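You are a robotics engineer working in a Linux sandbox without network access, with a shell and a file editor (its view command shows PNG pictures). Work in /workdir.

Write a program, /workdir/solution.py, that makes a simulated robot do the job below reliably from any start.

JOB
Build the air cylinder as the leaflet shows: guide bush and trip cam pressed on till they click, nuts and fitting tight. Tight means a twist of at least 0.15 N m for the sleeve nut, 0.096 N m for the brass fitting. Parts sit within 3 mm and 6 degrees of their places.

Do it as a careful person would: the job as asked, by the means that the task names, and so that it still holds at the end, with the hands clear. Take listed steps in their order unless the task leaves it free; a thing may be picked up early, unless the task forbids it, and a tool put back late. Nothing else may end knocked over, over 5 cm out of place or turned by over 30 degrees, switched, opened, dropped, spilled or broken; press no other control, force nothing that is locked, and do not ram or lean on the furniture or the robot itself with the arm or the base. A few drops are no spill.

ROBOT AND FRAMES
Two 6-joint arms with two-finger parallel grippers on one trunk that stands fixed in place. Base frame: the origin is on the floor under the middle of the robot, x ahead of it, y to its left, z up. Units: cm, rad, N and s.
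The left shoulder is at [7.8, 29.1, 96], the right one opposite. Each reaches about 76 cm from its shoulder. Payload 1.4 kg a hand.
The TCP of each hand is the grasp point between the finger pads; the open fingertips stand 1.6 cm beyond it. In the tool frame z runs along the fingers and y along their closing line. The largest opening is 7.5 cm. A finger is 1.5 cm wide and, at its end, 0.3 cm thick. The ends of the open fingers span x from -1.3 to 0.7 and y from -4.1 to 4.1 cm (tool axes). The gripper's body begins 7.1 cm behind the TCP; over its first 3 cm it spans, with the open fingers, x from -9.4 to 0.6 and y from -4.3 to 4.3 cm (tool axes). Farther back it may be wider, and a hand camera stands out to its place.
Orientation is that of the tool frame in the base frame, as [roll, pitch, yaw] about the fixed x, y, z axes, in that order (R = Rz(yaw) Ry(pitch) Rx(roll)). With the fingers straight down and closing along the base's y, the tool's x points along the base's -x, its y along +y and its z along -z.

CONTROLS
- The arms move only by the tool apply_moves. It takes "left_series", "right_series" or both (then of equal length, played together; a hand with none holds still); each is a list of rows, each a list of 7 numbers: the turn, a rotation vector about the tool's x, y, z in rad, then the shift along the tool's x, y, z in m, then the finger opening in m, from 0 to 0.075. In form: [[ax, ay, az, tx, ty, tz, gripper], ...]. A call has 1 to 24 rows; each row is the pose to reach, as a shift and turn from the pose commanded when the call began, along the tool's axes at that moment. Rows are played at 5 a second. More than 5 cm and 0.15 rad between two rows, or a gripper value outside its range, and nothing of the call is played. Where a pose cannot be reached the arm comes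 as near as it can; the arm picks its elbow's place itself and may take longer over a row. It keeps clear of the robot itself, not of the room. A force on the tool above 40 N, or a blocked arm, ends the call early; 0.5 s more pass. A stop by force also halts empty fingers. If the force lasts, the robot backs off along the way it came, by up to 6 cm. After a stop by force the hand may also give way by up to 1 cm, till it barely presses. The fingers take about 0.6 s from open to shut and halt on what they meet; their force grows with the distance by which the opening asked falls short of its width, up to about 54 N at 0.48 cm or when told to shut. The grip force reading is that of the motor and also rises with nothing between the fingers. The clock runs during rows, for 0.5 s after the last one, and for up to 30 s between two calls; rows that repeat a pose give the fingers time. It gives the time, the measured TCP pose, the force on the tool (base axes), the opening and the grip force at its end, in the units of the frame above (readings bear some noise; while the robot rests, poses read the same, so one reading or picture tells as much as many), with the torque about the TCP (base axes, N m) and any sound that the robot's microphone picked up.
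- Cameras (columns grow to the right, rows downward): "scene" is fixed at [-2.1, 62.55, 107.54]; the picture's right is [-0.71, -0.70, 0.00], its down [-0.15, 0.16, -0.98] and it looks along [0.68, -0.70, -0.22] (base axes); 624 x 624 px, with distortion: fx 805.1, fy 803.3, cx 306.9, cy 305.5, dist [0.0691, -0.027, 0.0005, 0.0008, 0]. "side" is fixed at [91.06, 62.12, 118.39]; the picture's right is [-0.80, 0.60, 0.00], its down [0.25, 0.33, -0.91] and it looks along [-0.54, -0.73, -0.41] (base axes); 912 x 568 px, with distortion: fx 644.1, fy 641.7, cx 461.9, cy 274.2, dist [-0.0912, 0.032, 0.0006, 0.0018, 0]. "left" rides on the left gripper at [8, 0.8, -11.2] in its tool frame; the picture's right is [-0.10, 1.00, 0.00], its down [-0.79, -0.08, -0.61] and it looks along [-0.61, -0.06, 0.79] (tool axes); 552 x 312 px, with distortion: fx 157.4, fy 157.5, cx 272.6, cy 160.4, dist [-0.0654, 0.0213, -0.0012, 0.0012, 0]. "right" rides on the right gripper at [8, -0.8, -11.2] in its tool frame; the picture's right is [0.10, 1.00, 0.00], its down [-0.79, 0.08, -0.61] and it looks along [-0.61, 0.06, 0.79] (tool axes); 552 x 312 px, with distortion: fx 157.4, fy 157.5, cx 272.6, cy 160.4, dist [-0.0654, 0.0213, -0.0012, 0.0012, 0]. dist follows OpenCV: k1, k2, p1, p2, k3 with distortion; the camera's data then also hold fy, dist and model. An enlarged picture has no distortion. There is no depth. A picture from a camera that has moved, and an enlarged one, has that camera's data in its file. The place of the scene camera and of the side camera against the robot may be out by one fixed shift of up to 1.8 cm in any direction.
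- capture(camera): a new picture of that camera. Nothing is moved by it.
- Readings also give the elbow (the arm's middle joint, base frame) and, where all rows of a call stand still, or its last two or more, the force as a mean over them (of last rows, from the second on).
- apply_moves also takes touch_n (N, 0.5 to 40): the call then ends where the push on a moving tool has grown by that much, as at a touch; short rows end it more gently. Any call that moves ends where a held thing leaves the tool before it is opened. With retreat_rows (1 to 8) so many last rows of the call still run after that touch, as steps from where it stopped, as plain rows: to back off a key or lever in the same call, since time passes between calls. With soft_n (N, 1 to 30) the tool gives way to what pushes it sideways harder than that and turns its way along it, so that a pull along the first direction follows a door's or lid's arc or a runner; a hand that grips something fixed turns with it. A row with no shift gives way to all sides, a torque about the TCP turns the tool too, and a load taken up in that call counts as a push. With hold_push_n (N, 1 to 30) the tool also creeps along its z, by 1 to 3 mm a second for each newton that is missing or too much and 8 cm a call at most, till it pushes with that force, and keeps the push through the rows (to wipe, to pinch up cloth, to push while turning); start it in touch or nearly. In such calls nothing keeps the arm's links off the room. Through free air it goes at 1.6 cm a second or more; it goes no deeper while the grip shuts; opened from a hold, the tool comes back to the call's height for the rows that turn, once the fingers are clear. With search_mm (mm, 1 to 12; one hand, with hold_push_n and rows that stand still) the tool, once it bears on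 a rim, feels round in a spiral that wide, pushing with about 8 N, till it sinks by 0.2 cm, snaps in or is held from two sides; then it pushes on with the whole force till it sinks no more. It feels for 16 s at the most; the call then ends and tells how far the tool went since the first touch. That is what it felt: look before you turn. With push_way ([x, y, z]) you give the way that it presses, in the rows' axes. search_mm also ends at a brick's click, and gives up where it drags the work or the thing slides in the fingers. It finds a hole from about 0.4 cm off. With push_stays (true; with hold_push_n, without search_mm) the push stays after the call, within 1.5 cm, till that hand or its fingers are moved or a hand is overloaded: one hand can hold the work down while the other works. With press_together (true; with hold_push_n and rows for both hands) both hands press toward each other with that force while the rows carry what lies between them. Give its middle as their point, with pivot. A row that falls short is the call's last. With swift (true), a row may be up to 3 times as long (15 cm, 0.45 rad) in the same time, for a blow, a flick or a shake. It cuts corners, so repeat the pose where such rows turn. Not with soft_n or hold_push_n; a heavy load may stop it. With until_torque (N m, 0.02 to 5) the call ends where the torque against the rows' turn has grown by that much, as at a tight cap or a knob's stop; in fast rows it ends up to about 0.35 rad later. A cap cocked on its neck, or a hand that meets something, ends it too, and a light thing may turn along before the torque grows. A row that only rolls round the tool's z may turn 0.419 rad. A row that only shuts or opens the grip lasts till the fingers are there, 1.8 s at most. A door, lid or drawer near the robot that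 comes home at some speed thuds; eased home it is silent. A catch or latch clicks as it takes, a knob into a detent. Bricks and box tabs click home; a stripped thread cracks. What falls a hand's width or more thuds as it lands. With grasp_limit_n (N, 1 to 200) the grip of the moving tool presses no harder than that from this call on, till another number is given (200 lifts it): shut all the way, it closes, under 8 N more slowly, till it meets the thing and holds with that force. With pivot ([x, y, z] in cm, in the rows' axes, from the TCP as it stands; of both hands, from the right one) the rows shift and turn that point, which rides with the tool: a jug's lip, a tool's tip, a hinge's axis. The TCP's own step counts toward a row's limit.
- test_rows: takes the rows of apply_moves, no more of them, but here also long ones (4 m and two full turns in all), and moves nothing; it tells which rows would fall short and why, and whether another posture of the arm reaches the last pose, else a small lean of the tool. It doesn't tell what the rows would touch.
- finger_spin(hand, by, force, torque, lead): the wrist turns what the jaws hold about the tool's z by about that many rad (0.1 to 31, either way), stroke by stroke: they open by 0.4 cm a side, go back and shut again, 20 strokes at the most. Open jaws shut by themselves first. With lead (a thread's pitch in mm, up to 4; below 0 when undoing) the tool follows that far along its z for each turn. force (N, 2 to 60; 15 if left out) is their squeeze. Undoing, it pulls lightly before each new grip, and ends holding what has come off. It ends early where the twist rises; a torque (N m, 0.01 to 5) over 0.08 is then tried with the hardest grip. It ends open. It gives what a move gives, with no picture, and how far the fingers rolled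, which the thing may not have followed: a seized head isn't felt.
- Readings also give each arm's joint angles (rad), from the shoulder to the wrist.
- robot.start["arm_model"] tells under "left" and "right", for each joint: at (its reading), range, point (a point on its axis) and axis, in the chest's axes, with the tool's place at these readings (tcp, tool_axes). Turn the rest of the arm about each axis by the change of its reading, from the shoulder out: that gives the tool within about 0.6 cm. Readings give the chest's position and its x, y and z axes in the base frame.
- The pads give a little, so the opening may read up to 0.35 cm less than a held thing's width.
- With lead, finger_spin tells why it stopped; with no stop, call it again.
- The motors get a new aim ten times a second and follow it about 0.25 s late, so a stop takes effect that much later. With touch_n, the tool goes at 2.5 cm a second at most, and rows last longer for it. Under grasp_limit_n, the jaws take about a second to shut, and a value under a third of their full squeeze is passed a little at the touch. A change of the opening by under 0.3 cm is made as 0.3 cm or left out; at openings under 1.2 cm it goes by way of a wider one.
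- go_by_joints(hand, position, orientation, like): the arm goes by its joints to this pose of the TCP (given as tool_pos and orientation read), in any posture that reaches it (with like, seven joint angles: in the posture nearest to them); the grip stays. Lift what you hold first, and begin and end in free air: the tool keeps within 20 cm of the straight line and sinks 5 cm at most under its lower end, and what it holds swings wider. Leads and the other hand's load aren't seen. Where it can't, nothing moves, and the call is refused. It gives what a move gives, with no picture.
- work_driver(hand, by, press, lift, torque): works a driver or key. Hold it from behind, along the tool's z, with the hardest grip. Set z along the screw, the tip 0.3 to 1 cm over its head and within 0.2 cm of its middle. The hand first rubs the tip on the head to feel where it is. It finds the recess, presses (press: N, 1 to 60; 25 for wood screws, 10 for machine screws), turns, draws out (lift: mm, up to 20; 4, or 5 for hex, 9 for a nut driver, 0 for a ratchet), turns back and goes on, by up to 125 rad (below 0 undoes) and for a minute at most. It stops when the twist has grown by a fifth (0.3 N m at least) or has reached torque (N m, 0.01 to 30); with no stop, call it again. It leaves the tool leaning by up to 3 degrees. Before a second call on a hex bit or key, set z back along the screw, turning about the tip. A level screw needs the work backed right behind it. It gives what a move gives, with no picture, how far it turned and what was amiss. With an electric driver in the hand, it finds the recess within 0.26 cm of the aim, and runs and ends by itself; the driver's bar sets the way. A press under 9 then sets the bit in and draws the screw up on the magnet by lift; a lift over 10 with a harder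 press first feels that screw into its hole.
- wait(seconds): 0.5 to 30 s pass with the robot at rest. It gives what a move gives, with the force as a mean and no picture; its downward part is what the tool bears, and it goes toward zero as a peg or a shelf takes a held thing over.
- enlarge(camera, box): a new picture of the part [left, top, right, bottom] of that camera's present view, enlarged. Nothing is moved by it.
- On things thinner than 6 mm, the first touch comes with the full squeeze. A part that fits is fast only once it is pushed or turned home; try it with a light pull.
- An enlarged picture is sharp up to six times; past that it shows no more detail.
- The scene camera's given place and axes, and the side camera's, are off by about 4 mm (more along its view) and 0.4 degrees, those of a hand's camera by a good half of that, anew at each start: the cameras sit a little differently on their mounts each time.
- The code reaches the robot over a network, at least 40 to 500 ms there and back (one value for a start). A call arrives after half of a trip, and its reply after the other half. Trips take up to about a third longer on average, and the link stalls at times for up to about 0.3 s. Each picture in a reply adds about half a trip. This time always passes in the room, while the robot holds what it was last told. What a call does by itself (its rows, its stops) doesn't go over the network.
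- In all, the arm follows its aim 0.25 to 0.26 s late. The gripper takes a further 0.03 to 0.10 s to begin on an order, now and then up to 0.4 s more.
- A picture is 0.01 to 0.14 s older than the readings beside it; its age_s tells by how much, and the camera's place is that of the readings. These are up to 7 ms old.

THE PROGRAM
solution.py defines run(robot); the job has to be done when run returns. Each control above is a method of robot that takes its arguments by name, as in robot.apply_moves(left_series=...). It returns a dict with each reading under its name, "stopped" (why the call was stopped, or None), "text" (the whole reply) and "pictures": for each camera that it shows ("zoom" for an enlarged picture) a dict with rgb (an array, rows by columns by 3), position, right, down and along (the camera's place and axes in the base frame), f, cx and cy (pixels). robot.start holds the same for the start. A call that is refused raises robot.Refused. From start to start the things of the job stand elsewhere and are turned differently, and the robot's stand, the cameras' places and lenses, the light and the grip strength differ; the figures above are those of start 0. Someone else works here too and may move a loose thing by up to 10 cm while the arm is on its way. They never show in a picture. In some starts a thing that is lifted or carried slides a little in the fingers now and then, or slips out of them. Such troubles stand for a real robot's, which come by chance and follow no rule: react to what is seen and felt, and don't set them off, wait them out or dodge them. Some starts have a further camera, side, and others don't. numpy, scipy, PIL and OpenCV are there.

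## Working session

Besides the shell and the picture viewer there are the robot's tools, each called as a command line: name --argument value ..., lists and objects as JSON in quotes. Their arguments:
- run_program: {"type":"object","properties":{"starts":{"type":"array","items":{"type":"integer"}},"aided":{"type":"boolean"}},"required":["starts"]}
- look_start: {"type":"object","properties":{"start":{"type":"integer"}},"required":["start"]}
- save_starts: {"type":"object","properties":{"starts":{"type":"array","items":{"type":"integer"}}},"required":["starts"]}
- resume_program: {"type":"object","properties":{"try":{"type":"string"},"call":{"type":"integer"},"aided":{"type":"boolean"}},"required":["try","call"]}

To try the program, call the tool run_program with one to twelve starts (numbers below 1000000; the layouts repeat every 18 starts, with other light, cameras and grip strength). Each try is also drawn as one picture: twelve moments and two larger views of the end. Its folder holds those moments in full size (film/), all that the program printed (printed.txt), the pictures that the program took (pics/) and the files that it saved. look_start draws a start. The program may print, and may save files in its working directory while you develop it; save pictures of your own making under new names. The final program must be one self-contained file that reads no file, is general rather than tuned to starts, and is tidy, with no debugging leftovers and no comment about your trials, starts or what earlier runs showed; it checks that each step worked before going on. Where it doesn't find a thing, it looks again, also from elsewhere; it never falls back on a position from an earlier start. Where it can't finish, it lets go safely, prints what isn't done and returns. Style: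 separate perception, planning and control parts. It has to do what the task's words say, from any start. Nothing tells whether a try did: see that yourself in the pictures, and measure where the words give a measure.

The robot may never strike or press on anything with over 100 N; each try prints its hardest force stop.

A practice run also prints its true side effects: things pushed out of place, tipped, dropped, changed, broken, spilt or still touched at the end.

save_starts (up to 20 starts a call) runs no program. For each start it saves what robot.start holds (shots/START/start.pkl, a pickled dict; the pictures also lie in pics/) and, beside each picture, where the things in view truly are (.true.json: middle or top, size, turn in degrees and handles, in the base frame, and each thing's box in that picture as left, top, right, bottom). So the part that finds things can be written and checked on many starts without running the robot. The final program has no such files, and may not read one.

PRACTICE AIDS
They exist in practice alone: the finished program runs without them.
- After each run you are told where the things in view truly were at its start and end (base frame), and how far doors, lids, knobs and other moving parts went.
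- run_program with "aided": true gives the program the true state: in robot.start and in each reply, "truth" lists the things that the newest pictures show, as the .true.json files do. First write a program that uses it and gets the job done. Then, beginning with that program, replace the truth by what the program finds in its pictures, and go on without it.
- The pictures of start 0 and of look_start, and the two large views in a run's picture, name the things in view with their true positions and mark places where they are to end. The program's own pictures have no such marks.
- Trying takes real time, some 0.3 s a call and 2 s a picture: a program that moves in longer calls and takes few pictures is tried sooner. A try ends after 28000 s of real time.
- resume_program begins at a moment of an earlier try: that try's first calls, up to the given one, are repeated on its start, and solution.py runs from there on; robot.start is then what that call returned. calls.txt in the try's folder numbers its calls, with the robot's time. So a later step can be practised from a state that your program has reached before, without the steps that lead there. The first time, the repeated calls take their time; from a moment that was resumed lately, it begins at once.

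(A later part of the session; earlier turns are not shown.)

```bash
cd /workdir; cat src/30_vision.py src/35_fitting.py
```

```text
# =============================================================================================
# Perception: cameras, and the fit of a model's edges to pictures
# =============================================================================================

def camera_pose(picture):
    """The pose in the base frame that the robot gives for a picture's camera."""
    u, _, vt = np.linalg.svd(np.array([picture["right"], picture["down"], picture["along"]], float).T)
    return frame(picture["position"], u @ vt)


class View:
    """A picture, the pose of its camera, and the robot's bodies that may stand in its way."""

    def __init__(self, camera, picture, pose, blockers=()):
        self.camera, self.pose, self.blockers = camera, pose, list(blockers)
        self.rgb = np.ascontiguousarray(picture["rgb"][..., :3])
        self.focal = np.array([picture["f"], picture.get("fy", picture["f"])], float)
        self.centre = np.array([picture["cx"], picture["cy"]], float) - 0.5
        self.distortion = np.array(picture.get("dist", np.zeros(5)), float)
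        self.size = np.array(self.rgb.shape[1::-1])
        self.tone = 16 * np.sqrt(self.rgb.astype(np.float32) + 4)

    @property
    def eye(self):
        return self.pose[:3, 3]

    def project(self, points):
        """Pixels of points; what is behind the camera or far to its side lands outside the picture."""
        local = (np.asarray(points, float) - self.eye) @ self.pose[:3, :3]
        depth = np.maximum(local[..., 2], 1e-3)
        x, y = local[..., 0] / depth, local[..., 1] / depth
        if self.distortion.any():
            k1, k2, p1, p2, k3 = self.distortion
            r2 = np.minimum(x * x + y * y, 1.6 * np.sum((self.size / 2 / self.focal) ** 2))
            radial = 1 + r2 * (k1 + r2 * (k2 + r2 * k3))
            x, y = np.clip(x, -9, 9), np.clip(y, -9, 9)
            x, y = (x * radial + 2 * p1 * x * y + p2 * (r2 + 2 * x * x),
                    y * radial + 2 * p2 * x * y + p1 * (r2 + 2 * y * y))
        pixels = np.stack([x, y], -1) * self.focal + self.centre
        return np.where(local[..., 2:] > 0.5, np.clip(pixels, -9e3, 9e3), -9e3)

    def rays(self, pixels):
        """Directions in which pixels look."""
        flat = (np.asarray(pixels, float).reshape(-1, 1, 2) - self.centre) / self.focal
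        if self.distortion.any():
            flat = cv2.undistortPoints(flat, np.eye(3), self.distortion)
        return unit(np.c_[flat[:, 0], np.ones(len(flat))] @ self.pose[:3, :3].T)

    def shows(self, pixels, border=0):
        return ((pixels >= border) & (pixels <= self.size - 1 - border)).all(-1)

    def scale_at(self, point):
        """Pixels per cm at a point."""
        return self.focal[0] / max(3.0, (point - self.eye) @ self.pose[:3, 2])


def sample(image, pixels):
    """Bilinear samples of an image at a 2-D array of pixels."""
    pixels = np.asarray(pixels, np.float32)
    return cv2.remap(image, pixels[..., 0], pixels[..., 1], cv2.INTER_LINEAR, borderMode=cv2.BORDER_REPLICATE)


def visible_edges(view, shape, pose, occluders, spacing):
    """Points and tangents of those edges of a body that the view shows."""
    eye = transform(inverse(pose), view.eye)
    local, tangents = shape.edge_points(eye, spacing)
    points = transform(pose, local)
    keep = np.flatnonzero(view.shows(view.project(points), 3))
    keep = keep[~hidden_by([(shape, pose), *occluders], points[keep], view.eye)]
    keep = keep[~hidden_by(view.blockers, points[keep], view.eye, -0.06)]
    return points[keep], tangents[keep] @ pose[:3, :3].T


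class Marks:
    """What a picture shows across the expected edges of a model.

    For each model point: the offsets (pixels along the edge's normal) and strengths of the
    clearest steps or white lines near it, and how its own offset changes as the point moves.
    """

    CANDIDATES, STEP = 4, 0.5

    def __init__(self, view, points, tangents, reach, line_width=None, weight=1.0):
        pixels = view.project(points)
        along = unit(view.project(points + 0.01 * tangents) - pixels)
        across = along[:, ::-1] * [-1, 1]
        slopes = [((view.project(points + 0.01 * axis) - pixels) * across).sum(1) / 0.01 for axis in np.eye(3)]
        self.points, self.slopes, self.reach, self.weight = points, np.stack(slopes, 1), reach, weight
        blur = 0.8 if line_width is None else float(np.clip(0.35 * line_width, 0.8, 3.0))
        offsets = np.arange(-reach - 3 * blur, reach + 3 * blur + 0.01, self.STEP)
        grid = pixels[:, None] + across[:, None] * offsets[None, :, None]
        profiles = sum(sample(view.tone, grid + slide * along[:, None]) for slide in (-1.3, 0, 1.3)) / 3
        if line_width is None:
            slope = gaussian_filter1d(profiles, blur / self.STEP, axis=1, order=1) / self.STEP
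            response = np.sqrt((slope ** 2).mean(2))
        else:
            bend = gaussian_filter1d(profiles[..., 0], blur / self.STEP, axis=1, order=2)
            response = -bend * (blur / self.STEP) ** 2
        left, middle, right = response[:, :-2], response[:, 1:-1], response[:, 2:]
        peaks = np.where((middle > left) & (middle >= right) & (np.abs(offsets[1:-1]) <= reach)
                         & view.shows(grid[:, 1:-1], 2), np.maximum(middle, 0), 0)
        places = offsets[1:-1] + self.STEP * 0.5 * (left - right) / np.minimum(left - 2 * middle + right, -1e-6)
        best = np.argsort(-peaks, axis=1)[:, :self.CANDIDATES]
        heights = np.take_along_axis(peaks, best, 1)
        self.offsets = np.clip(np.take_along_axis(places, best, 1), -2 * reach, 2 * reach)
        self.strengths = heights ** 2 / (heights ** 2 + 3.0 ** 2 + (0.3 * heights[:, :1]) ** 2)

    def jacobian(self, about):
        """Change of the offsets as the points shift and turn about a place."""
        return np.c_[self.slopes, np.cross(self.points - about, self.slopes)]


class Fit:
    """A fitted pose, its covariance, and how many of the expected edge points were found."""

    def __init__(self, pose, covariance, expected, found):
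        self.pose, self.covariance, self.expected, self.found = pose, covariance, expected, found
        self.share = found / max(expected, 1)

    def spread_at(self, point):
        """Standard deviation of a point that rides with the pose, in its worst direction."""
        lever = np.c_[np.eye(3), -cross_matrix(point - self.pose[:3, 3])]
        return float(np.sqrt(np.linalg.eigvalsh(lever @ self.covariance @ lever.T)[-1]))


def stiffness(shift, turn, axes=None):
    """Information matrix of a pose known to within these spreads along and about the given axes."""
    axes = np.kron(np.eye(2), np.eye(3) if axes is None else axes)
    return axes @ np.diag(1 / np.r_[np.ones(3) * shift, np.ones(3) * turn] ** 2) @ axes.T


def narrowing(first, last):
    """Tolerances that close in from first to last."""
    count = max(2, int(np.log(max(first, last) / last) / np.log(1.7)) + 2)
    return tuple(np.geomspace(max(first, last), last, count))


def align(pose, find_marks, tolerances, prior_information, prior=None, sign=1):
    """Moves a pose until the model's edges lie on those of the pictures.

    find_marks(pose, tolerance) gives the Marks for a pose. With sign -1 the pose is that of the
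    camera and the model stands still.
    """
    prior = pose if prior is None else prior
    information, expected, found = prior_information, 0, 0.0
    for tolerance in tolerances:
        marks = find_marks(pose, tolerance)
        if not marks:
            break
        jacobian = sign * np.vstack([m.jacobian(pose[:3, 3]) for m in marks])
        offsets, strengths = np.vstack([m.offsets for m in marks]), np.vstack([m.strengths for m in marks])
        reach = np.concatenate([np.full(len(m.points), m.reach) for m in marks])
        trust = np.concatenate([np.full(len(m.points), m.weight) for m in marks])
        pull = prior_information @ difference(prior, pose)
        motion = np.zeros(6)
        for share in (0.6, 0.6, 0.45, 0.45, 0.33, 0.33, 0.25, 0.25):
            width = np.maximum(share * reach, 0.7)
            match = strengths * np.exp(-0.5 * ((offsets - (jacobian @ motion)[:, None]) / width[:, None]) ** 2)
            total = match.sum(1)
            target = (match * offsets).sum(1) / (total + 1e-9)
            weight = trust * total / (total + 0.25) / (1.0 + width ** 2)
            information = prior_information + jacobian.T @ (jacobian * weight[:, None])
            motion = np.linalg.solve(information, pull + jacobian.T @ (weight * target))
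        pose = moved(pose, motion)
        expected, found = float(trust.sum()), float(trust @ match.max(1))
    return Fit(pose, np.linalg.inv(information), expected, found)


def body_marks(view, shape, pose, occluders, tolerance, weight=1.0, line_width=None, pixel_spacing=4):
    """Marks of one body in one view, as a list; tolerance is how far off it may be, in cm."""
    scale = view.scale_at(pose[:3, 3])
    points, tangents = visible_edges(view, shape, pose, occluders, np.clip(pixel_spacing / scale, 0.06, 0.6))
    if len(points) < 4:
        return []
    scale = view.scale_at(np.median(points, 0))
    return [Marks(view, points, tangents, float(np.clip(tolerance * scale, 1.6, 24)),
                  line_width and line_width * scale, weight)]


def fit_camera(views, pose, prior_information, tolerances, landmarks=(), carried=(), occluders=()):
    """Finds the pose of the camera that took the views.

    landmarks are further bodies of known pose, occluders only hide things, and carried bodies
    (posed in the camera's frame) ride with the camera.
    """
    standing = list(views[0].blockers)

    def set_pose(candidate):
        for view in views:
            view.pose, view.blockers = candidate, standing + [(shape, candidate @ place) for shape, place in carried]

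    def find_marks(candidate, tolerance):
        set_pose(candidate)
        fixed, marks = [(FIXTURE, np.eye(4)), *landmarks], []
        for view in views:
            marks += body_marks(view, PATTERN, np.eye(4), [*fixed, *occluders], tolerance, 1.0, PRINT_WIDTH)
            if tolerance > 0.25:
                marks += body_marks(view, MAT, np.eye(4), [*fixed, *occluders], tolerance, 0.5)
            for body in fixed:
                marks += body_marks(view, *body, [b for b in [*fixed, *occluders] if b is not body], tolerance, 0.5)
        return marks

    fit = align(pose, find_marks, tolerances, prior_information, sign=-1)
    for view in views:
        view.blockers = standing
    return fit


def fit_mount(pictures, openings, mount):
    """Finds the pose of a hand's camera in the tool frame from its pictures of the fingers."""
    def find_marks(candidate, tolerance):
        return [marks for picture, opening in zip(pictures, openings) for finger in finger_bodies(np.eye(4), opening)
                for marks in body_marks(View("hand", picture, candidate), *finger, [], tolerance)]

    fits = [align(moved(mount, np.r_[mount[:3, :3] @ shift, 0, 0, 0]), find_marks, (0.5, 0.35, 0.2, 0.1, 0.05, 0.05),
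                  stiffness((0.2, 0.2, 0.35), 0.004, mount[:3, :3]), mount, -1)
            for shift in ((0, 0, 0), (0.3, 0, 0), (-0.3, 0, 0), (0, 0.3, 0), (0, -0.3, 0))]
    return max(fits, key=lambda fit: fit.share)


def mat_likeness(view):
    """A blurred picture of how green each pixel is, from 0 to 1."""
    red, green, blue = np.log(cv2.GaussianBlur(view.rgb.astype(np.float32), (0, 0), 1.0) + 8).transpose(2, 0, 1)
    greenness = np.minimum((green - red) / 0.25, (green - blue) / 0.06)
    return cv2.GaussianBlur(np.clip(greenness - 0.3, 0, 1).astype(np.float32), (0, 0), 1.5)


def find_kit(views):
    """Roughly where the kit frame's origin is, from views posed in the base frame."""
    xs, ys = np.meshgrid(np.arange(0.0, 100), np.arange(-60.0, 60), indexing="ij")
    around_x, around_y = np.meshgrid(np.arange(-25, 26), np.arange(-33, 34), indexing="ij")
    on_mat = (around_x >= MAT_X[0]) & (around_x <= MAT_X[1]) & (around_y >= MAT_Y[0]) & (around_y <= MAT_Y[1])
    votes = np.where(on_mat, 1, -1.5).astype(np.float32)
    likenesses, best = [mat_likeness(view) for view in views], (-np.inf, None)
    for z in np.arange(62.0, 88):
        pixels = [view.project(np.stack([xs, ys, np.full(xs.shape, z)], -1)) for view in views]
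        seen = np.array([sample(likeness, at) * view.shows(at) for view, likeness, at in zip(views, likenesses, pixels)])
        scores = cv2.filter2D(seen.sum(0) ** 1.5, -1, votes, borderType=cv2.BORDER_CONSTANT)
        at = np.unravel_index(scores.argmax(), scores.shape)
        if scores[at] > best[0]:
            best = scores[at], np.array([xs[at], ys[at], z])
    return best[1]


def aim_at_mat(view, span):
    """Turns the view's camera by up to span about each axis so that the mat's outline is matched."""
    xs, ys = np.meshgrid(np.arange(MAT_X[0] - 3.2, MAT_X[1] + 4, 1.6), np.arange(MAT_Y[0] - 3.2, MAT_Y[1] + 4, 1.6))
    points = np.c_[xs.ravel(), ys.ravel(), np.zeros(xs.size)] + [0.5, 0.5, 0]
    on_mat = MAT.hulls[0].distance(points - [0, 0, 0.4]) < 0
    on_plate = (np.abs(points[:, 0]) < 4.7) & (np.abs(points[:, 1]) < 9.1)
    votes = np.where(on_mat & ~on_plate, 1.0, -1.5)
    points[on_plate, 2] = 1.4
    likeness, best = mat_likeness(view), view.pose
    for step, count in ((span / 5, 5), (span / 15, 2)):
        steps = np.arange(-count, count + 1) * step
        poses, scores = [best @ frame(axes=rotation(turn)) for turn in itertools.product(steps, repeat=3)], []
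        for view.pose in poses:
            pixels = view.project(points)
            scores.append((sample(likeness, pixels[None])[0] * view.shows(pixels)) @ votes)
        best = poses[int(np.argmax(scores))]
    return best


# =============================================================================================
# Perception: the parts
# =============================================================================================

def views_of(views, point, radius, occluders):
    """Of each group of views from one place the one that shows a ball best, the sharpest first.

    Their blockers are all the bodies that may hide some of the ball.
    """
    best = {}
    for view in views:
        scale, pixel = view.scale_at(point), view.project(point)
        margin = min(pixel.min(), (view.size - 1 - pixel).min()) / scale
        merit = scale * np.clip(0.5 + 0.5 * margin / radius, 0, 1) ** 2
        if margin > -0.3 * radius and merit > best.get(tuple(view.eye), (0, None))[0]:
            best[tuple(view.eye)] = merit, copy.copy(view)
    for _, view in best.values():
        view.blockers = [(shape, pose) for shape, pose in [*view.blockers, *occluders]
                         if shape.hulls_between(*transform(inverse(pose), [view.eye, point]), radius + 1)]
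    return [view for _, view in sorted(best.values(), key=lambda entry: -entry[0])]


def fill_coils(view, point, radius):
    """Makes a view show the red coils within a ball as one solid, since only that has a steady outline."""
    red, green, blue = np.log(cv2.GaussianBlur(view.rgb.astype(np.float32), (0, 0), 0.7) + 6).transpose(2, 0, 1)
    coils = cv2.morphologyEx(np.uint8((red - green > 0.42) & (blue - green > -0.3) & (red > 3.6)), cv2.MORPH_OPEN,
                             np.ones((2, 2), np.uint8) if view.scale_at(point) > 25 else np.ones((1, 1), np.uint8))
    pixels = np.argwhere(coils)[:, ::-1]
    pixels = pixels[np.linalg.norm(pixels - view.project(point), axis=1) < 1.15 * radius * view.scale_at(point)]
    solid = np.zeros_like(view.rgb)
    if len(pixels) > 5:
        cv2.fillConvexPoly(solid, cv2.convexHull(pixels.astype(np.int32)), (100, 100, 100), cv2.LINE_AA)
    view.tone = solid.astype(np.float32)


def views_for(kind, views, centre, occluders):
    """The views to fit a part of a kind to, when it is about at a place."""
    views = views_of(views, centre, kind.radius, occluders)
    for view in views if kind is SPRING else ():
        fill_coils(view, centre, kind.radius + 0.8)
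    return views


def fit_part(shape, pose, views, tolerances, information, prior=None, pixel_spacing=4):
    """Fits a part's edges to the views. information is that of the prior pose, or else of pose."""
    def find_marks(candidate, tolerance):
        return [marks for view in views
                for marks in body_marks(view, shape, candidate, [], tolerance, pixel_spacing=pixel_spacing)]

    return align(pose, find_marks, tolerances, information, prior)


def refit(kind, pose, views, occluders, shift, turn, axes=None):
    """Finds a part that should be at a pose, to within these spreads along and about the given axes.

    Gives the Fit and its merit, which is about 1 where the edges are as clear as usual.
    """
    def merit(fit):
        return fit.share / kind.clarity * min(1, fit.expected / 60)

    views, information = views_for(kind, views, pose[:3, 3], occluders), stiffness(shift, turn, axes)
    tolerances = narrowing(min(0.6, 1.5 * np.max(shift) + 0.5 * np.max(turn) * kind.radius), 0.05)
    best = fit_part(kind.shape, pose, views, tolerances, information)
    scatter, random = np.linalg.cholesky(np.linalg.inv(information)), np.random.default_rng(0)
    for _ in range(10):
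        if merit(best) > 0.95:
            break
        start = moved(pose, 1.5 * scatter @ random.normal(size=6))
        best = max(best, fit_part(kind.shape, start, views, tolerances, information, pose), key=merit)
    trace_fit(kind, best, views)
    return best, merit(best)


def likeliest(kind, poses, views, occluders, shift, turn):
    """Refits a part to poses, the most probable first, till one is plainly right. Gives a pose and its merit."""
    found = []
    for pose in poses:
        fit, merit = refit(kind, pose, views, occluders, shift, turn)
        if not found or merit > found[-1][1] + 0.08:
            found.append((fit.pose, merit))
        if merit > 0.88:
            break
    return found[-1]
```

```bash
cd /workdir; cat src/37_finding.py src/38_room.py src/39_scene.py; cat dev/note.py dev/lib.py dev/plantest.py dev/e11.py
```

```text
def mat_colour(views):
    """The logarithm of the mat's colour in views of one camera, or None where they show little of it."""
    xs, ys = np.meshgrid(np.arange(*MAT_X) + 0.5, np.arange(*MAT_Y) + 0.5)
    points, colours = np.c_[xs.ravel(), ys.ravel(), np.zeros(xs.size)], []
    for view in views:
        pixels = view.project(points)
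        colours.append(sample(view.rgb, pixels[None])[0][view.shows(pixels)].astype(float))
    colours = np.log(np.vstack(colours) + 6)
    colours = colours[(colours[:, 1] - colours[:, 0] > 0.15) & (colours[:, 1] - colours[:, 2] > -0.02)]
    return np.median(colours, 0) if len(colours) > 20 else None


def tint_of(colours, reference):
    """Redness, blueness and brightness of colours against a reference."""
    red, green, blue = np.moveaxis(np.log(colours.astype(np.float32) + 6) - reference.astype(np.float32), -1, 0)
    return np.stack([red - green, blue - green, green], -1)


class ColourVolume:
    """For a grid of places over the table: how well the views agree that they have a part's colour."""

    STEP = 0.45

    def __init__(self, views, low, high, solids):
        self.low, self.shape = np.array(low, float), np.ceil(np.subtract(high, low) / self.STEP).astype(int)
        points = self.low + np.indices(self.shape).reshape(3, -1).T * self.STEP
        self.open = points[:, 2] > floor_under(points) + 0.1
        self.points, self.groups = points, []
        self.fill(solids)
        references = {camera: mat_colour([view for view in views if view.camera == camera])
                      for camera in {view.camera for view in views}}
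        for eye in {tuple(view.eye) for view in views if references[view.camera] is not None}:
            group = sorted((view for view in views if tuple(view.eye) == eye), key=lambda view: view.focal[0])
            colours, seen = np.zeros((len(points), 3), np.uint8), np.zeros(len(points), bool)
            for view in group:
                pixels = view.project(points)
                shown = np.flatnonzero(view.shows(pixels))
                column, row = (pixels[shown] + 0.5).astype(int).T
                colours[shown], seen[shown] = cv2.blur(view.rgb, (3, 3))[row, column] if view.focal[0] > 300 else view.rgb[row, column], True
            self.groups.append((group[0], tint_of(colours, references[group[0].camera]), seen))

    def fill(self, bodies, margin=0.15):
        """Rules out the places within bodies."""
        for shape, pose in bodies:
            for hull in shape.hulls:
                corners = transform(pose, hull.corners)
                first = np.clip((corners.min(0) - margin - self.low) // self.STEP, 0, self.shape).astype(int)
                last = np.clip((corners.max(0) + margin - self.low) // self.STEP + 1, 0, self.shape).astype(int)
                near = np.arange(len(self.open)).reshape(self.shape)[tuple(map(slice, first, last))].ravel()
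                self.open[near[hull.distance(transform(inverse(pose), self.points[near])) < margin]] = False

    def agreement(self, kind, bodies):
        """For each place the share of the views that see a part's colour there, squared; and as much
        for those places alone whose colour the bodies behind them cannot account for."""
        matches = np.array([seen & ((tints >= kind.tint[:, 0]) & (tints <= kind.tint[:, 1])).all(1)
                            for _, tints, seen in self.groups])
        likely = np.flatnonzero(self.open & (matches.sum(0) >= max(2, len(matches) // 3)))
        agreement, witnesses = np.zeros((2, len(self.points)), np.float32)
        clear = np.array([seen[likely] for _, _, seen in self.groups])
        for shown, (view, _, _) in zip(clear, self.groups):
            shown[shown] = ~hidden_by([*view.blockers, *bodies], self.points[likely[shown]], view.eye)
        agreement[likely] = ((matches[:, likely] & clear).sum(0) / (clear.sum(0) + 0.6)) ** 2
        for match, (view, _, _) in zip(matches, self.groups):
            which = np.flatnonzero(match & (agreement > 0.25))
            behind = view.eye + (self.points[which] - view.eye) * view.eye[2] / (view.eye[2] - self.points[which, 2:])
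            witnesses[which] += not kind.grey or (
                ~hidden_by([*view.blockers, *bodies], behind, view.eye, -0.3) & (TABLE.distance(behind - Z_AXIS) < 0))
        return agreement.reshape(self.shape), agreement * (witnesses >= 2)

    def look_up(self, values, points):
        cells = ((points - self.low) / self.STEP + 0.5).astype(np.int32)
        inside = ((cells >= 0) & (cells < self.shape)).all(-1)
        return np.where(inside, values.take(cells @ np.array(values.strides, np.int32) // values.itemsize, mode="clip"), 0)


def floor_under(points):
    """Height of the table, the mat or the base plate under points."""
    x, y = points[..., 0], points[..., 1]
    on_mat = (x > MAT_X[0]) & (x < MAT_X[1]) & (np.abs(y) < MAT_Y[1])
    return np.where((np.abs(x) < PLATE[0]) & (np.abs(y) < PLATE[1]), PLATE[2], np.where(on_mat, 0, TABLE_Z))


def height_over_floor(kind, pose):
    points = placed(pose, kind.clouds)[0][0][:3].T
    return float((points[:, 2] - floor_under(points)).min())


class PartFinder:
    """Finds loose parts: by their colour where they may be, and by their edges how they lie.

    It looks for them on the table, or else perched anywhere on the cylinder.
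    """

    LEAST_MERIT, SURE_MERIT = 0.6, 0.85
    OVER_TABLE, ROUND_CYLINDER = ((-25.5, -33, -0.55), (32, 38, 13)), ((-6, -10, 1.65), (6, 6, 21))

    def __init__(self, views, bodies, perched=False):
        self.views, self.bodies, self.perched, self.random = views, list(bodies), perched, np.random.default_rng(0)
        self.volume = ColourVolume(views, *(self.ROUND_CYLINDER if perched else self.OVER_TABLE), bodies)

    def find(self, kind, count):
        """The poses of up to so many parts of a kind. Later searches take them as known."""
        (agreement, seeds), found, poses = self.volume.agreement(kind, self.bodies), [], []
        seeds = agreement if self.perched else seeds
        proposals = self.propose(kind, agreement, seeds) if seeds.any() else []
        proposals = [pose for pose, score in proposals if score > 0.4 * proposals[0][1]]
        while proposals and len(found) < count + 6 and sum(merit > self.SURE_MERIT for _, merit in found) < count:
            near = [norm(transform(pose, kind.heart) - transform(proposals[0], kind.heart)) < 2.0 for pose in proposals]
            found.append(self.confirm(kind, agreement, list(itertools.compress(proposals, near))))
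            proposals = [pose for pose, done in zip(proposals, near) if not done]
        note("find", kind.name, self.perched, trace_found(self, found))
        for pose, merit in sorted(found, key=lambda entry: -entry[1]):
            apart = all(norm(pose[:3, 3] - other[:3, 3]) > 1.5 for other in poses)
            if merit > self.LEAST_MERIT and len(poses) < count and apart:
                poses.append(pose)
                self.bodies.append((kind.shape, pose))
                self.volume.fill(self.bodies[-1:], 0.35)
        return poses

    def hover(self, kind, pose):
        """How far a pose is above where the part would lie."""
        return 0.0 if self.perched else height_over_floor(kind, pose)

    def filling(self, kind, agreement, places, axes):
        """How much more of its colour there is within a part than round it, for many poses."""
        inner, outer = (self.volume.look_up(agreement, places[:, None] + probes @ axes.transpose(0, 2, 1)).mean(1)
                        for probes in (kind.core, kind.shell))
        return inner - outer

    def propose(self, kind, agreement, seeds):
        """Poses on the table in which a part would fill a patch of its colour, with their scores."""
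        random, feet = self.random, kind.corners[::1 + len(kind.corners) // 40]

        def rate(places, axes):
            if not self.perched:
                lowest = places[:, None] + feet @ axes.transpose(0, 2, 1)
                places = places + Z_AXIS * (floor_under(lowest) - lowest[..., 2]).max(1)[:, None]
            return places, self.filling(kind, agreement, places, axes)

        weights, count, tries = seeds.astype(float) ** 2, int(4000 * kind.radius), 12
        tilts = np.where(random.random(count) < 0.6, random.choice(kind.rests, count), np.arccos(random.uniform(-1, 1, count)))
        axes = Rotation.from_euler("ZYZ", np.c_[random.uniform(0, 7, count), tilts, random.uniform(0, 7, count)]).as_matrix()
        places, scores = rate(self.volume.points[random.choice(len(weights), count, p=weights / weights.sum())]
                              - np.einsum("nij,nj->ni", axes, random.choice(kind.core, count)), axes)
        best = distinct(kind, places, axes, scores, 150)
        places, axes, scores = places[best], axes[best], scores[best]
        for spread in (0.5, 0.5, 0.35, 0.25, 0.15) if best else ():
            turns = random.normal(size=(len(places) * tries, 3)) * spread * (0.6 / kind.radius if kind.radius > 3 else 0)
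            new_axes = Rotation.from_rotvec(turns).as_matrix() @ axes.repeat(tries, 0)
            new_places, new_scores = rate(places.repeat(tries, 0) + random.normal(size=turns.shape) * spread, new_axes)
            pick = new_scores.reshape(-1, tries).argmax(1) + np.arange(len(places)) * tries
            better = new_scores[pick] > scores
            for old, new in ((places, new_places), (axes, new_axes), (scores, new_scores)):
                old[better] = new[pick][better]
        return [(frame(places[i], axes[i]), scores[i]) for i in distinct(kind, places, axes, scores, 120)]

    def confirm(self, kind, agreement, poses):
        """The best pose that a fit from about these poses leads to, and its merit."""
        def merit(fit):
            filling = self.filling(kind, agreement, fit.pose[None, :3, 3], fit.pose[None, :3, :3])[0]
            return (fit.share / kind.clarity * min(1, fit.expected / 60) * np.clip(filling / 0.3, 0, 1) ** 0.5
                    * (1 - 0.4 * np.clip((abs(self.hover(kind, fit.pose)) - 0.1) / 0.5, 0, 1)))

        def rough(start):
            heart = frame(kind.heart)
            start = fit_part(kind.bulk, start @ heart, views[:5], (0.7, 0.45, 0.25), loose, pixel_spacing=6)
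            if kind.heart.any():
                return fit_part(kind.shape, start.pose @ inverse(heart), views[:5], (1.0, 0.5, 0.25), loose, pixel_spacing=8)
            return start

        def polish(starts):
            return max((fit_part(kind.shape, fit.pose, views, (0.3, 0.2, 0.12, 0.07), loose)
                        for fit in sorted(map(rough, starts), key=merit)[-2:]), key=merit)

        centre, loose = transform(poses[0], kind.heart), stiffness(0.6, 0.35)
        views = views_for(kind, self.views, centre, self.bodies)
        resting = [rotation(Z_AXIS * azimuth) @ rotation(Y_AXIS * rest) for rest in kind.rests
                   for azimuth in (kind.SPINS[::3] if 0 < rest < np.pi else [0] if kind.round else kind.SPINS[:6])]
        best = polish(poses[:5] + [frame(centre - axes @ kind.heart, axes) for axes in resting])
        for attempt in range(4):
            if merit(best) < 0.35 or (attempt > 0 and merit(best) > self.SURE_MERIT):
                break
            flips = [best.pose @ frame(2 * kind.heart + Z_AXIS * shift, rotation(X_AXIS * np.pi))
                     for shift in (-1, -0.5, 0, 0.5, 1)]
            nudges = [moved(best.pose, self.random.normal(size=6) * np.repeat([0.4, 0.7 / kind.radius], 3)) for _ in range(6)]
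            nudges.append(shifted(best.pose, -Z_AXIS * self.hover(kind, best.pose)))
            best = max(best, polish(nudges if attempt else flips), key=merit)
        return best.pose, merit(best)


def distinct(kind, places, axes, scores, most):
    """Indices of the best poses, leaving out those much like a better one."""
    chosen, scores, hearts = [], scores.copy(), places + axes @ kind.heart
    while len(chosen) < most and scores.max(initial=0) > 0:
        best = int(np.argmax(scores))
        chosen.append(best)
        near = np.linalg.norm(hearts - hearts[best], axis=1) < 1.5
        likeness = axes[:, :, 2] @ axes[best, :, 2]
        scores[near] *= 0.93
        scores[near & ((np.abs(likeness) if kind.reversible else likeness) > 0.87)] = 0
    return chosen


def fit_furniture(shape, guesses, views, occluders, information):
    """The pose of a large body, fitted to whole pictures from several first guesses."""
    def find_marks(pose, tolerance):
        return [marks for view in views for marks in body_marks(view, shape, pose, occluders, tolerance, pixel_spacing=12)]

    fits = sorted((align(guess, find_marks, (2.5, 1.5, 0.7), information) for guess in guesses), key=lambda fit: -fit.share)
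    return max((align(fit.pose, find_marks, (1.5, 1.0, 0.6, 0.35, 0.2), information) for fit in fits[:4]),
               key=lambda fit: fit.share)


def find_room(views, kit_origin):
    """The tray, the leaflet and the robot's trunk as bodies."""
    views = [view for view in views if view.distortion.any()]
    on_table, fixture = stiffness((3, 3, 0.05), (0.002, 0.002, 0.1)), [(FIXTURE, np.eye(4))]
    trunk = fit_furniture(TRUNK, [frame((x, 0, z) - kit_origin) for x in (-2, 0, 2) for z in (-1.5, 1.5)], views, [],
                          stiffness(2, 0.001))
    tray = fit_furniture(TRAY, [frame((3, MAT_Y[1] + gap, 0)) for gap in (2.5, 4.5, 6.5)], views, [], on_table)
    leaflet = fit_furniture(LEAFLET, [frame((MAT_X[1] + gap, y, 0), rotation(Z_AXIS * turn)) for gap in (3.5, 6, 8.5)
                                      for y in (-6, -3, 0, 3, 6) for turn in (-0.12, 0, 0.12)], views, fixture, on_table)
    note("room", *[(f.pose[:3, 3], round(f.share, 2), int(f.expected)) for f in (trunk, tray, leaflet)])
    return [(TRUNK, trunk.pose), (TRAY, tray.pose), (LEAFLET, leaflet.pose)]


# =============================================================================================
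# Perception: what is known of the scene
# =============================================================================================

class Part:
    """One part of the kit. Its pose is None while it is held or lost, its place None while it is loose."""

    def __init__(self, kind, pose=None):
        self.kind, self.pose, self.place = kind, pose, None
        self.losses = self.vain_searches = self.insertions = 0


class Scene:
    """The things round the robot."""

    SEARCH_ORDER = (RING, SPRING, CAP, CAM, FITTING, BUSH, NUT, BARREL, PISTON, WASHER)

    def __init__(self):
        self.room = [(FIXTURE, np.eye(4)), (SHIRTS, np.eye(4))]
        pegs = iter(WASHER_PEGS)
        self.parts = [Part(place.kind, WASHER.standing(*next(pegs), PEG_TOP) if place.kind is WASHER else None)
                      for place in PLACES]

    def loose(self):
        return [part for part in self.parts if part.place is None]

    def part_in(self, place):
        return next((part for part in self.parts if part.place is place), None)

    def bodies(self, *without):
        return self.room + [(part.kind.shape, part.pose) for part in self.parts
                            if part.pose is not None and part not in without]

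    def landmarks_and_occluders(self):
        landmarks = [(part.kind.shape, part.pose) for part in self.parts if part.place and part.kind in (CAP, BARREL)]
        known = [FIXTURE, *(shape for shape, _ in landmarks)]
        return dict(landmarks=landmarks, occluders=[body for body in self.bodies() if body[0] not in known])

    def guide_offset(self, place):
        """How far the top of the part that guides another one to a place is off the cylinder's axis."""
        for part in self.parts:
            if part.kind is place.guide:
                top = part.pose[:3, 3] + part.pose[:3, 2] * np.copysign(part.kind.height / 2, part.pose[2, 2])
                return np.clip(top, -0.3, 0.3) * [1, 1, 0]
        return np.zeros(3)

    def update(self, views):
        """Checks the loose parts against views of the whole table, and finds those that are lost or have moved."""
        def in_doubt(part):
            if part.pose is None:
                return True
            fit, merit = refit(part.kind, part.pose, views, self.bodies(part), 0.2, 0.08)
            note("check", part.kind.name, "merit %.2f n %d" % (merit, fit.expected), fit.pose[:3, 3])
            return merit < 0.5 and fit.expected > 40

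        doubted = list(filter(in_doubt, self.loose()))
        finder = PartFinder(views, self.bodies(*doubted))
        for kind in sorted({part.kind for part in doubted}, key=self.SEARCH_ORDER.index):
            parts = [part for part in doubted if part.kind is kind]
            poses = finder.find(kind, len(parts))
            if len(poses) < len(parts) and any(part.losses for part in parts):
                poses += PartFinder(views, finder.bodies, perched=True).find(kind, len(parts) - len(poses))
            poses += [part.pose for part in parts if part.pose is not None
                      and all(norm(part.pose[:3, 3] - pose[:3, 3]) > 1.5 for pose in poses)]
            for part, pose in zip(parts, itertools.chain(poses, itertools.repeat(None))):
                part.pose, part.vain_searches = pose, part.vain_searches + 1 if pose is None else 0


import time as _time, pickle, os
_T0 = _time.time()
np.set_printoptions(precision=3, suppress=True, linewidth=220)
_LOG = open("log.txt", "w")
_CALLS = open("trace.txt", "w")
_N = [0, 0, 0.0]
_NAMES = {'buffer ring': RING, 'cylinder barrel': BARREL, 'rodded piston': PISTON, 'return spring': SPRING, 'front cap': CAP,
          'guide bush': BUSH, 'nylon washer': WASHER, 'sleeve nut': NUT, 'trip cam': CAM, 'brass fitting': FITTING}
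_TRUTH = {}
os.makedirs("fits", exist_ok=True)


def note(*words):
    print("%4.0f %4.0f #%d" % (_time.time() - _T0, _N[2], _N[0]), *words, file=_LOG, flush=True)


def trace_call(rig, control, arguments, reply):
    _N[0] += 1
    _N[2] = reply.get("time_s", _N[2])
    if reply.get("truth"):
        _TRUTH["now"] = reply["truth"]
    if "origin" not in _TRUTH and rig.robot.start.get("truth"):
        _TRUTH["origin"] = np.mean([t['centre'] for t in rig.robot.start["truth"] if 'washer' in t['name']], 0) + [12.5, 0, -1.1]
    if control in ("capture", "enlarge"):
        return
    known = ("stopped", "text", "time_s", "pictures", "truth", "chest")
    extra = {k: v for k, v in reply.items() if not k.startswith(("left_", "right_") + known) and 'joints allow' not in k}
    side = "left" if "left_series" in arguments or arguments.get("hand") == "left" else "right"
    rows = arguments.get(side + "_series", [])
    print(_N[0], _N[2], control, side, len(rows), np.array(rows[-1:]).ravel() * [1, 1, 1, 100, 100, 100, 100] if rows else "",
          {k: v for k, v in arguments.items() if "series" not in k}, "pos", reply.get(side + "_tool_pos"), "F", reply.get(side + "_wrist_force"),
          "T", reply.get(side + "_torque"), "w", reply.get(side + "_grip_width"), reply.get(side + "_gripper_force"), reply["stopped"], extra, file=_CALLS, flush=True)
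    if reply["stopped"] or extra:
        note("   reply:", reply["stopped"], extra)


def trace_truth(handler, kind, pose):
    if "origin" not in _TRUTH or "now" not in _TRUTH:
        return ""
    things = [t for t in _TRUTH["now"] if _NAMES.get(t["name"]) is kind]
    if not things:
        return "truth: none"
    t = min(things, key=lambda t: norm(t["centre"] - _TRUTH["origin"] - pose[:3, 3]))
    return "| at %s tilt %.1f | true %s tilt %s" % (pose[:3, 3].round(2), np.degrees(np.arccos(np.clip(pose[2, 2], -1, 1))), (t["centre"] - _TRUTH["origin"]).round(2), t.get("tilt"))


def trace_fit(kind, fit, views):
    tiles_ = []
    for V in views[:4]:
        X, out = fit.pose[:3, 3], 260
        u, k = V.project(X), out / (2 * max(8, (kind.radius + 1.0) * V.scale_at(X)))
        im = cv2.warpAffine(V.rgb, np.array([[k, 0, out / 2 - k * u[0]], [0, k, out / 2 - k * u[1]]]), (out, out), flags=cv2.INTER_CUBIC)
        for q in (V.project(visible_edges(V, kind.shape, fit.pose, [], kind.radius / 12)[0]) - u) * k + out / 2:
            if abs(q).max() < 2e3:
                cv2.circle(im, (int(q[0] * 16), int(q[1] * 16)), 8, (255, 0, 255), -1, cv2.LINE_AA, 4)
        tiles_.append(im)
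    if tiles_:
        im = np.hstack(tiles_)
        cv2.putText(im, "%d %.2f" % (_N[0], fit.share / kind.clarity), (3, 14), 0, 0.5, (255, 255, 0), 1)
        cv2.imwrite("fits/%04d.jpg" % _N[0], im[..., ::-1])


def describe(h):
    g = inverse(h.station.pose) @ h.tool
    lean = np.degrees(np.arctan2(g[:3, 2] @ cross(g[:3, 1], Z_AXIS), -g[2, 2]))
    return '[%s t%d l%d r%.0f c%.1f at %s]' % (h.arm.side[0], np.degrees(np.arccos(-h.tool[2, 2])), round(lean), h.rise, h.cost, h.station.pose[:3, 3].round(1))


def view_dict(v):
    return dict(camera=v.camera, rgb=v.rgb, pose=v.pose, f=v.focal[0], fy=v.focal[1], cx=v.centre[0] + .5, cy=v.centre[1] + .5,
                dist=v.distortion, blockers=[([h.corners for h in s.hulls], p) for s, p in v.blockers])


_SHARED = dict(enumerate([*_NAMES.values(), *[k.shape for k in _NAMES.values()], FIXTURE, SHIRTS, TRUNK, TRAY, LEAFLET, MAT, TABLE, PALM,
                          *FINGERS.values(), *PLACES]))


def save_state(job, name):
    class P(pickle.Pickler):
        def persistent_id(self, obj):
            if obj is job.rig.robot:
                return "robot"
            if isinstance(obj, type) and globals().get(obj.__name__) is obj:
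                return "class " + obj.__name__
            return next((str(i) for i, o in _SHARED.items() if o is obj), None)
    job.rig.readings.pop("pictures", None)
    with open("state_%s_%d.pkl" % (name, _N[0]), "wb") as f:
        P(f).dump((job, _TRUTH, _N))
    note("STATE", name)


def load_state(robot, path):
    class U(pickle.Unpickler):
        def persistent_load(self, key):
            return robot if key == "robot" else globals()[key[6:]] if key.startswith("class ") else _SHARED[int(key)]
    job, truth, n = U(open(path, "rb")).load()
    _TRUTH.update(truth)
    _N[:] = n
    return job
import sys, glob, pickle, json, time, os
from PIL import Image
for _f in sorted(glob.glob('/workdir/src/*.py')): exec(compile(open(_f).read(),_f,'exec'))
np.set_printoptions(precision=3,suppress=True,linewidth=200)
def dots(view,X,im=None,scale=1,col=(255,0,255),r=10):
    if im is None: im=cv2.resize(view.rgb,None,fx=scale,fy=scale,interpolation=cv2.INTER_CUBIC)
    for u in (view.project(X)+0.5)*scale-0.5:
        if abs(u).max()<5e3: cv2.circle(im,(int(round(u[0]*16)),int(round(u[1]*16))),r,col,-1,cv2.LINE_AA,4)
    return im
def show(view,bodies,scale=1,im=None,col=(255,0,255),px=5,occ=()):
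    for b in bodies:
        X,_=visible_edges(view,*b,[o for o in list(bodies)+list(occ) if o is not b],np.clip(px/scale/view.scale_at(b[1][:3,3]),0.04,0.8)); im=dots(view,X,im,scale,col)
    return im
def sheet(ims,cols,path='/tmp/a.png',width=None):
    h=max(i.shape[0] for i in ims); w=max(i.shape[1] for i in ims); rows=-(-len(ims)//cols); W=np.zeros((rows*h,cols*w,3),np.uint8)
    for k,i in enumerate(ims): W[k//cols*h:k//cols*h+i.shape[0],k%cols*w:k%cols*w+i.shape[1]]=i
    if width: W=cv2.resize(W,None,fx=width/W.shape[1],fy=width/W.shape[1],interpolation=cv2.INTER_AREA)
    Image.fromarray(W).save(path)
def label(im,t): cv2.putText(im,str(t),(5,18),0,0.6,(255,255,0),2); return im
def shot(s):
    st=pickle.load(open(f'/workdir/shots/{s}/start.pkl','rb')); T={}
    for c in st['pictures']:
        for t in json.load(open(f'/workdir/shots/{s}/pics/000_{c}.true.json'))['things']: T[(t['name'],tuple(t['centre']))]=t
    tr=list(T.values()); o=np.mean([t['centre'] for t in tr if 'washer' in t['name']],0)+[12.5,0,-1.1]
    return st,tr,o
KINDS={'buffer ring':RING,'cylinder barrel':BARREL,'rodded piston':PISTON,'return spring':SPRING,'front cap':CAP,'guide bush':BUSH,'nylon washer':WASHER,'sleeve nut':NUT,'trip cam':CAM,'brass fitting':FITTING}
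def rpose(r,h): return frame(r[h+'_tool_pos'],Rotation.from_euler('xyz',r[h+'_orientation']).as_matrix())
def crop(V,X,rad,out=200,bodies=()):
    u=V.project(X); s=max(8,rad*V.scale_at(X)); k=out/(2*s)
    im=cv2.warpAffine(V.rgb,np.array([[k,0,out/2-k*u[0]],[0,k,out/2-k*u[1]]]),(out,out),flags=cv2.INTER_CUBIC)
    for b in bodies:
        P,_=visible_edges(V,*b,[],rad/25)
        for q in (V.project(P)-u)*k+out/2:
            if abs(q).max()<2e3: cv2.circle(im,(int(q[0]*16),int(q[1]*16)),8,(255,0,255),-1,cv2.LINE_AA,4)
    return im
def note(*a): print(*a)
def trace_fit(*a): pass
def dict_view(d):
    bl=[]
    for hs,p in d['blockers']:
        s=Shape()
        for h in hs: s.add_hull(h)
        bl.append((s,p))
    return View(d['camera'],d,d['pose'],bl)
def survey(s):
    d=pickle.load(open(glob.glob(f'/workdir/runs/0[01]?_start{s}/survey.pkl')[-1] if s not in(19,31) else f'/workdir/runs/009_start{s}/survey.pkl','rb'))
    return d,[dict_view(v) for v in d['views']]
def trace_way(c,w): c.log=w
def trace_found(f,found):
    f.log=[(round(float(m),2),p[:3,3].round(1).tolist(),p[:3,2].round(1).tolist()) for p,m in found]; return f.log
exec(open('dev/lib.py').read())
R=pickle.load(open('dev/truthfit.pkl','rb')); ROOMS=pickle.load(open('dev/rooms.pkl','rb'))
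def note(*a): pass
class FakeArm:
    def __init__(s,st,side,o):
        s.side=side; s.chain=Chain(st['arm_model'][side],np.array(st['chest position'],float)); s.kinematics=Kinematics(s.chain,o); s.body=ArmBody(s.kinematics,np.copysign(.8,s.chain.base[1])); s.shunned=[]
def describe(h):
    g=inverse(h.station.pose)@h.tool; lean=np.degrees(np.arctan2(g[:3,2]@cross(g[:3,1],Z_AXIS),-g[2,2]))
    return '%s t%d l%d r%.0f c%.1f'%(h.arm.side[0],np.degrees(np.arccos(-h.tool[2,2])),round(lean),h.rise,h.cost)
V=os.environ.get("V")
def job(s):
    st,tr,o=shot(s%18); arms=[FakeArm(st,h,o) for h in('left','right')]; out=[]
    room=[(FIXTURE,np.eye(4)),(SHIRTS,np.eye(4)),*zip((TRUNK,TRAY,LEAFLET),ROOMS[s])]
    parts=[[KINDS[r[0]],r[1],None] for r in R[s]]; T0=time.time()
    bodies=lambda p: room+[(q[0].shape,q[1]) for q in parts if q is not p]
    def stroke(p,pl,h):
        t0=time.time(); S=best_stroke(pl,h,arms,bodies(p))
        return ' <NO STROKE>' if not S else ' <%.1f %s%s>'%(S.start-S.end,describe(S.hold).split(' l')[0].replace(' ',''),' %.0fs'%(time.time()-t0) if V else '')
    for i,pl in enumerate(PLACES[:int(os.environ.get("N",99))]):
        p=min((p for p in parts if p[0] is pl.kind and not p[2]),key=lambda p:norm(p[1][:3,3]-pl.pose[:3,3])); t0=time.time()
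        C=Carriage(pl,arms,bodies(p)); h=C.first_move(p[1])
        d=pl.kind.name.split()[-1][:4]+(' NONE' if not h else ' %.1f'%sum(a.cost+b.cost for a,b in C.log)+('' if len(C.log)==1 else 'x%d'%len(C.log))+' t%d'%np.degrees(np.arccos(-C.log[-1][1].tool[2,2])))
        if h:
            drop=C.log[-1][1].station.pose[2,3]-pl.rest[2,3]
            if drop>0.01: d+=' d%.1f'%drop
            if h[0].station.pose[2,3]-p[1][2,3]>0.1: d+=' GRAZE'
        if h and V: d+=' %.0fs '%(time.time()-t0)+' | '.join(describe(a)+' > '+describe(b) for a,b in C.log)
        if pl.twist: d+=stroke(p,pl,pl.travel)
        elif pl.travel:
            H=pressing_hold(pl,arms,bodies(p)); d+=' <press %s>'%(describe(H) if H else 'NONE')
        p[1],p[2]=pl.pose,pl
        if i==13:
            d+=' TIGHTEN'+''.join(stroke(q,q[2],0.15) for q in parts if q[0] is NUT)
        out.append(d+('\n' if V else ''))
    print(s%18,'x%d'%o[0],'%.0fs'%(time.time()-T0),', '.join(out),flush=True)
if __name__=='__main__':
  import multiprocessing as mp
  with mp.Pool(2) as p: p.map(job,[int(a) for a in sys.argv[1:]] or range(18,36),1)
def truth_of(kind, near):
    ts = [t for t in _TRUTH["now"] if _NAMES.get(t["name"]) is kind]
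    if not ts: return "true none"
    t = min(ts, key=lambda t: norm(t["centre"] - _TRUTH["origin"] - near))
    return "true %s yaw %s tilt %s" % ((t["centre"] - _TRUTH["origin"]).round(2), t.get("yaw"), t.get("tilt"))

def run(robot):
    job = load_state(robot, '/workdir/runs/017_start44/state_0_56.pkl')
    job.rig.readings.update(robot.start)
    arm, kind = job.rig.arms[1], FITTING
    arm.command, arm.asked_opening = arm.read_pose, 0
    job.rig.call("wait", seconds=0.5)
    start = arm.pose
    centre = np.array([0, -6.37, 4.15])
    centre[:2] += start[:2, 1] * ((start[:3, 3] - centre) @ start[:3, 1])
    note("start", start[:3, 3], centre, truth_of(kind, centre))
    def at(a): return turned(start, rotation(-Z_AXIS * a), centre)
    def status(*what):
        note(*what, "read turn %.3f" % -rotation_vector(arm.pose[:3, :3] @ start[:3, :3].T)[2], "F", arm.reading("wrist_force"), "T", arm.reading("torque"), "w", arm.opening, arm.reading("gripper_force"), truth_of(kind, centre))
    for k, (squeeze, limit) in enumerate([(25, None), (200, 0.12), (200, 0.16), (200, 0.2), (200, 0.25), (200, None), (200, None), (200, None)]):
        arm.set_opening(2.7)
        arm.play(arm.line_to(at(0), 1))
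        arm.set_opening(0, grasp_limit_n=squeeze)
        status("shut", squeeze, limit)
        if limit:
            arm.play([arm.command_for(at(a)) for a in np.arange(0.06, 0.91, 0.06)], until_torque=limit)
            status("   limit")
        else:
            for a in np.arange(0.12, 0.9, 0.12):
                arm.play([arm.command_for(at(a))] * 2)
                status("   step %.2f" % a)
        if "crack" in job.rig.readings["text"]: break
    arm.set_opening(2.7)
    status("end")
```

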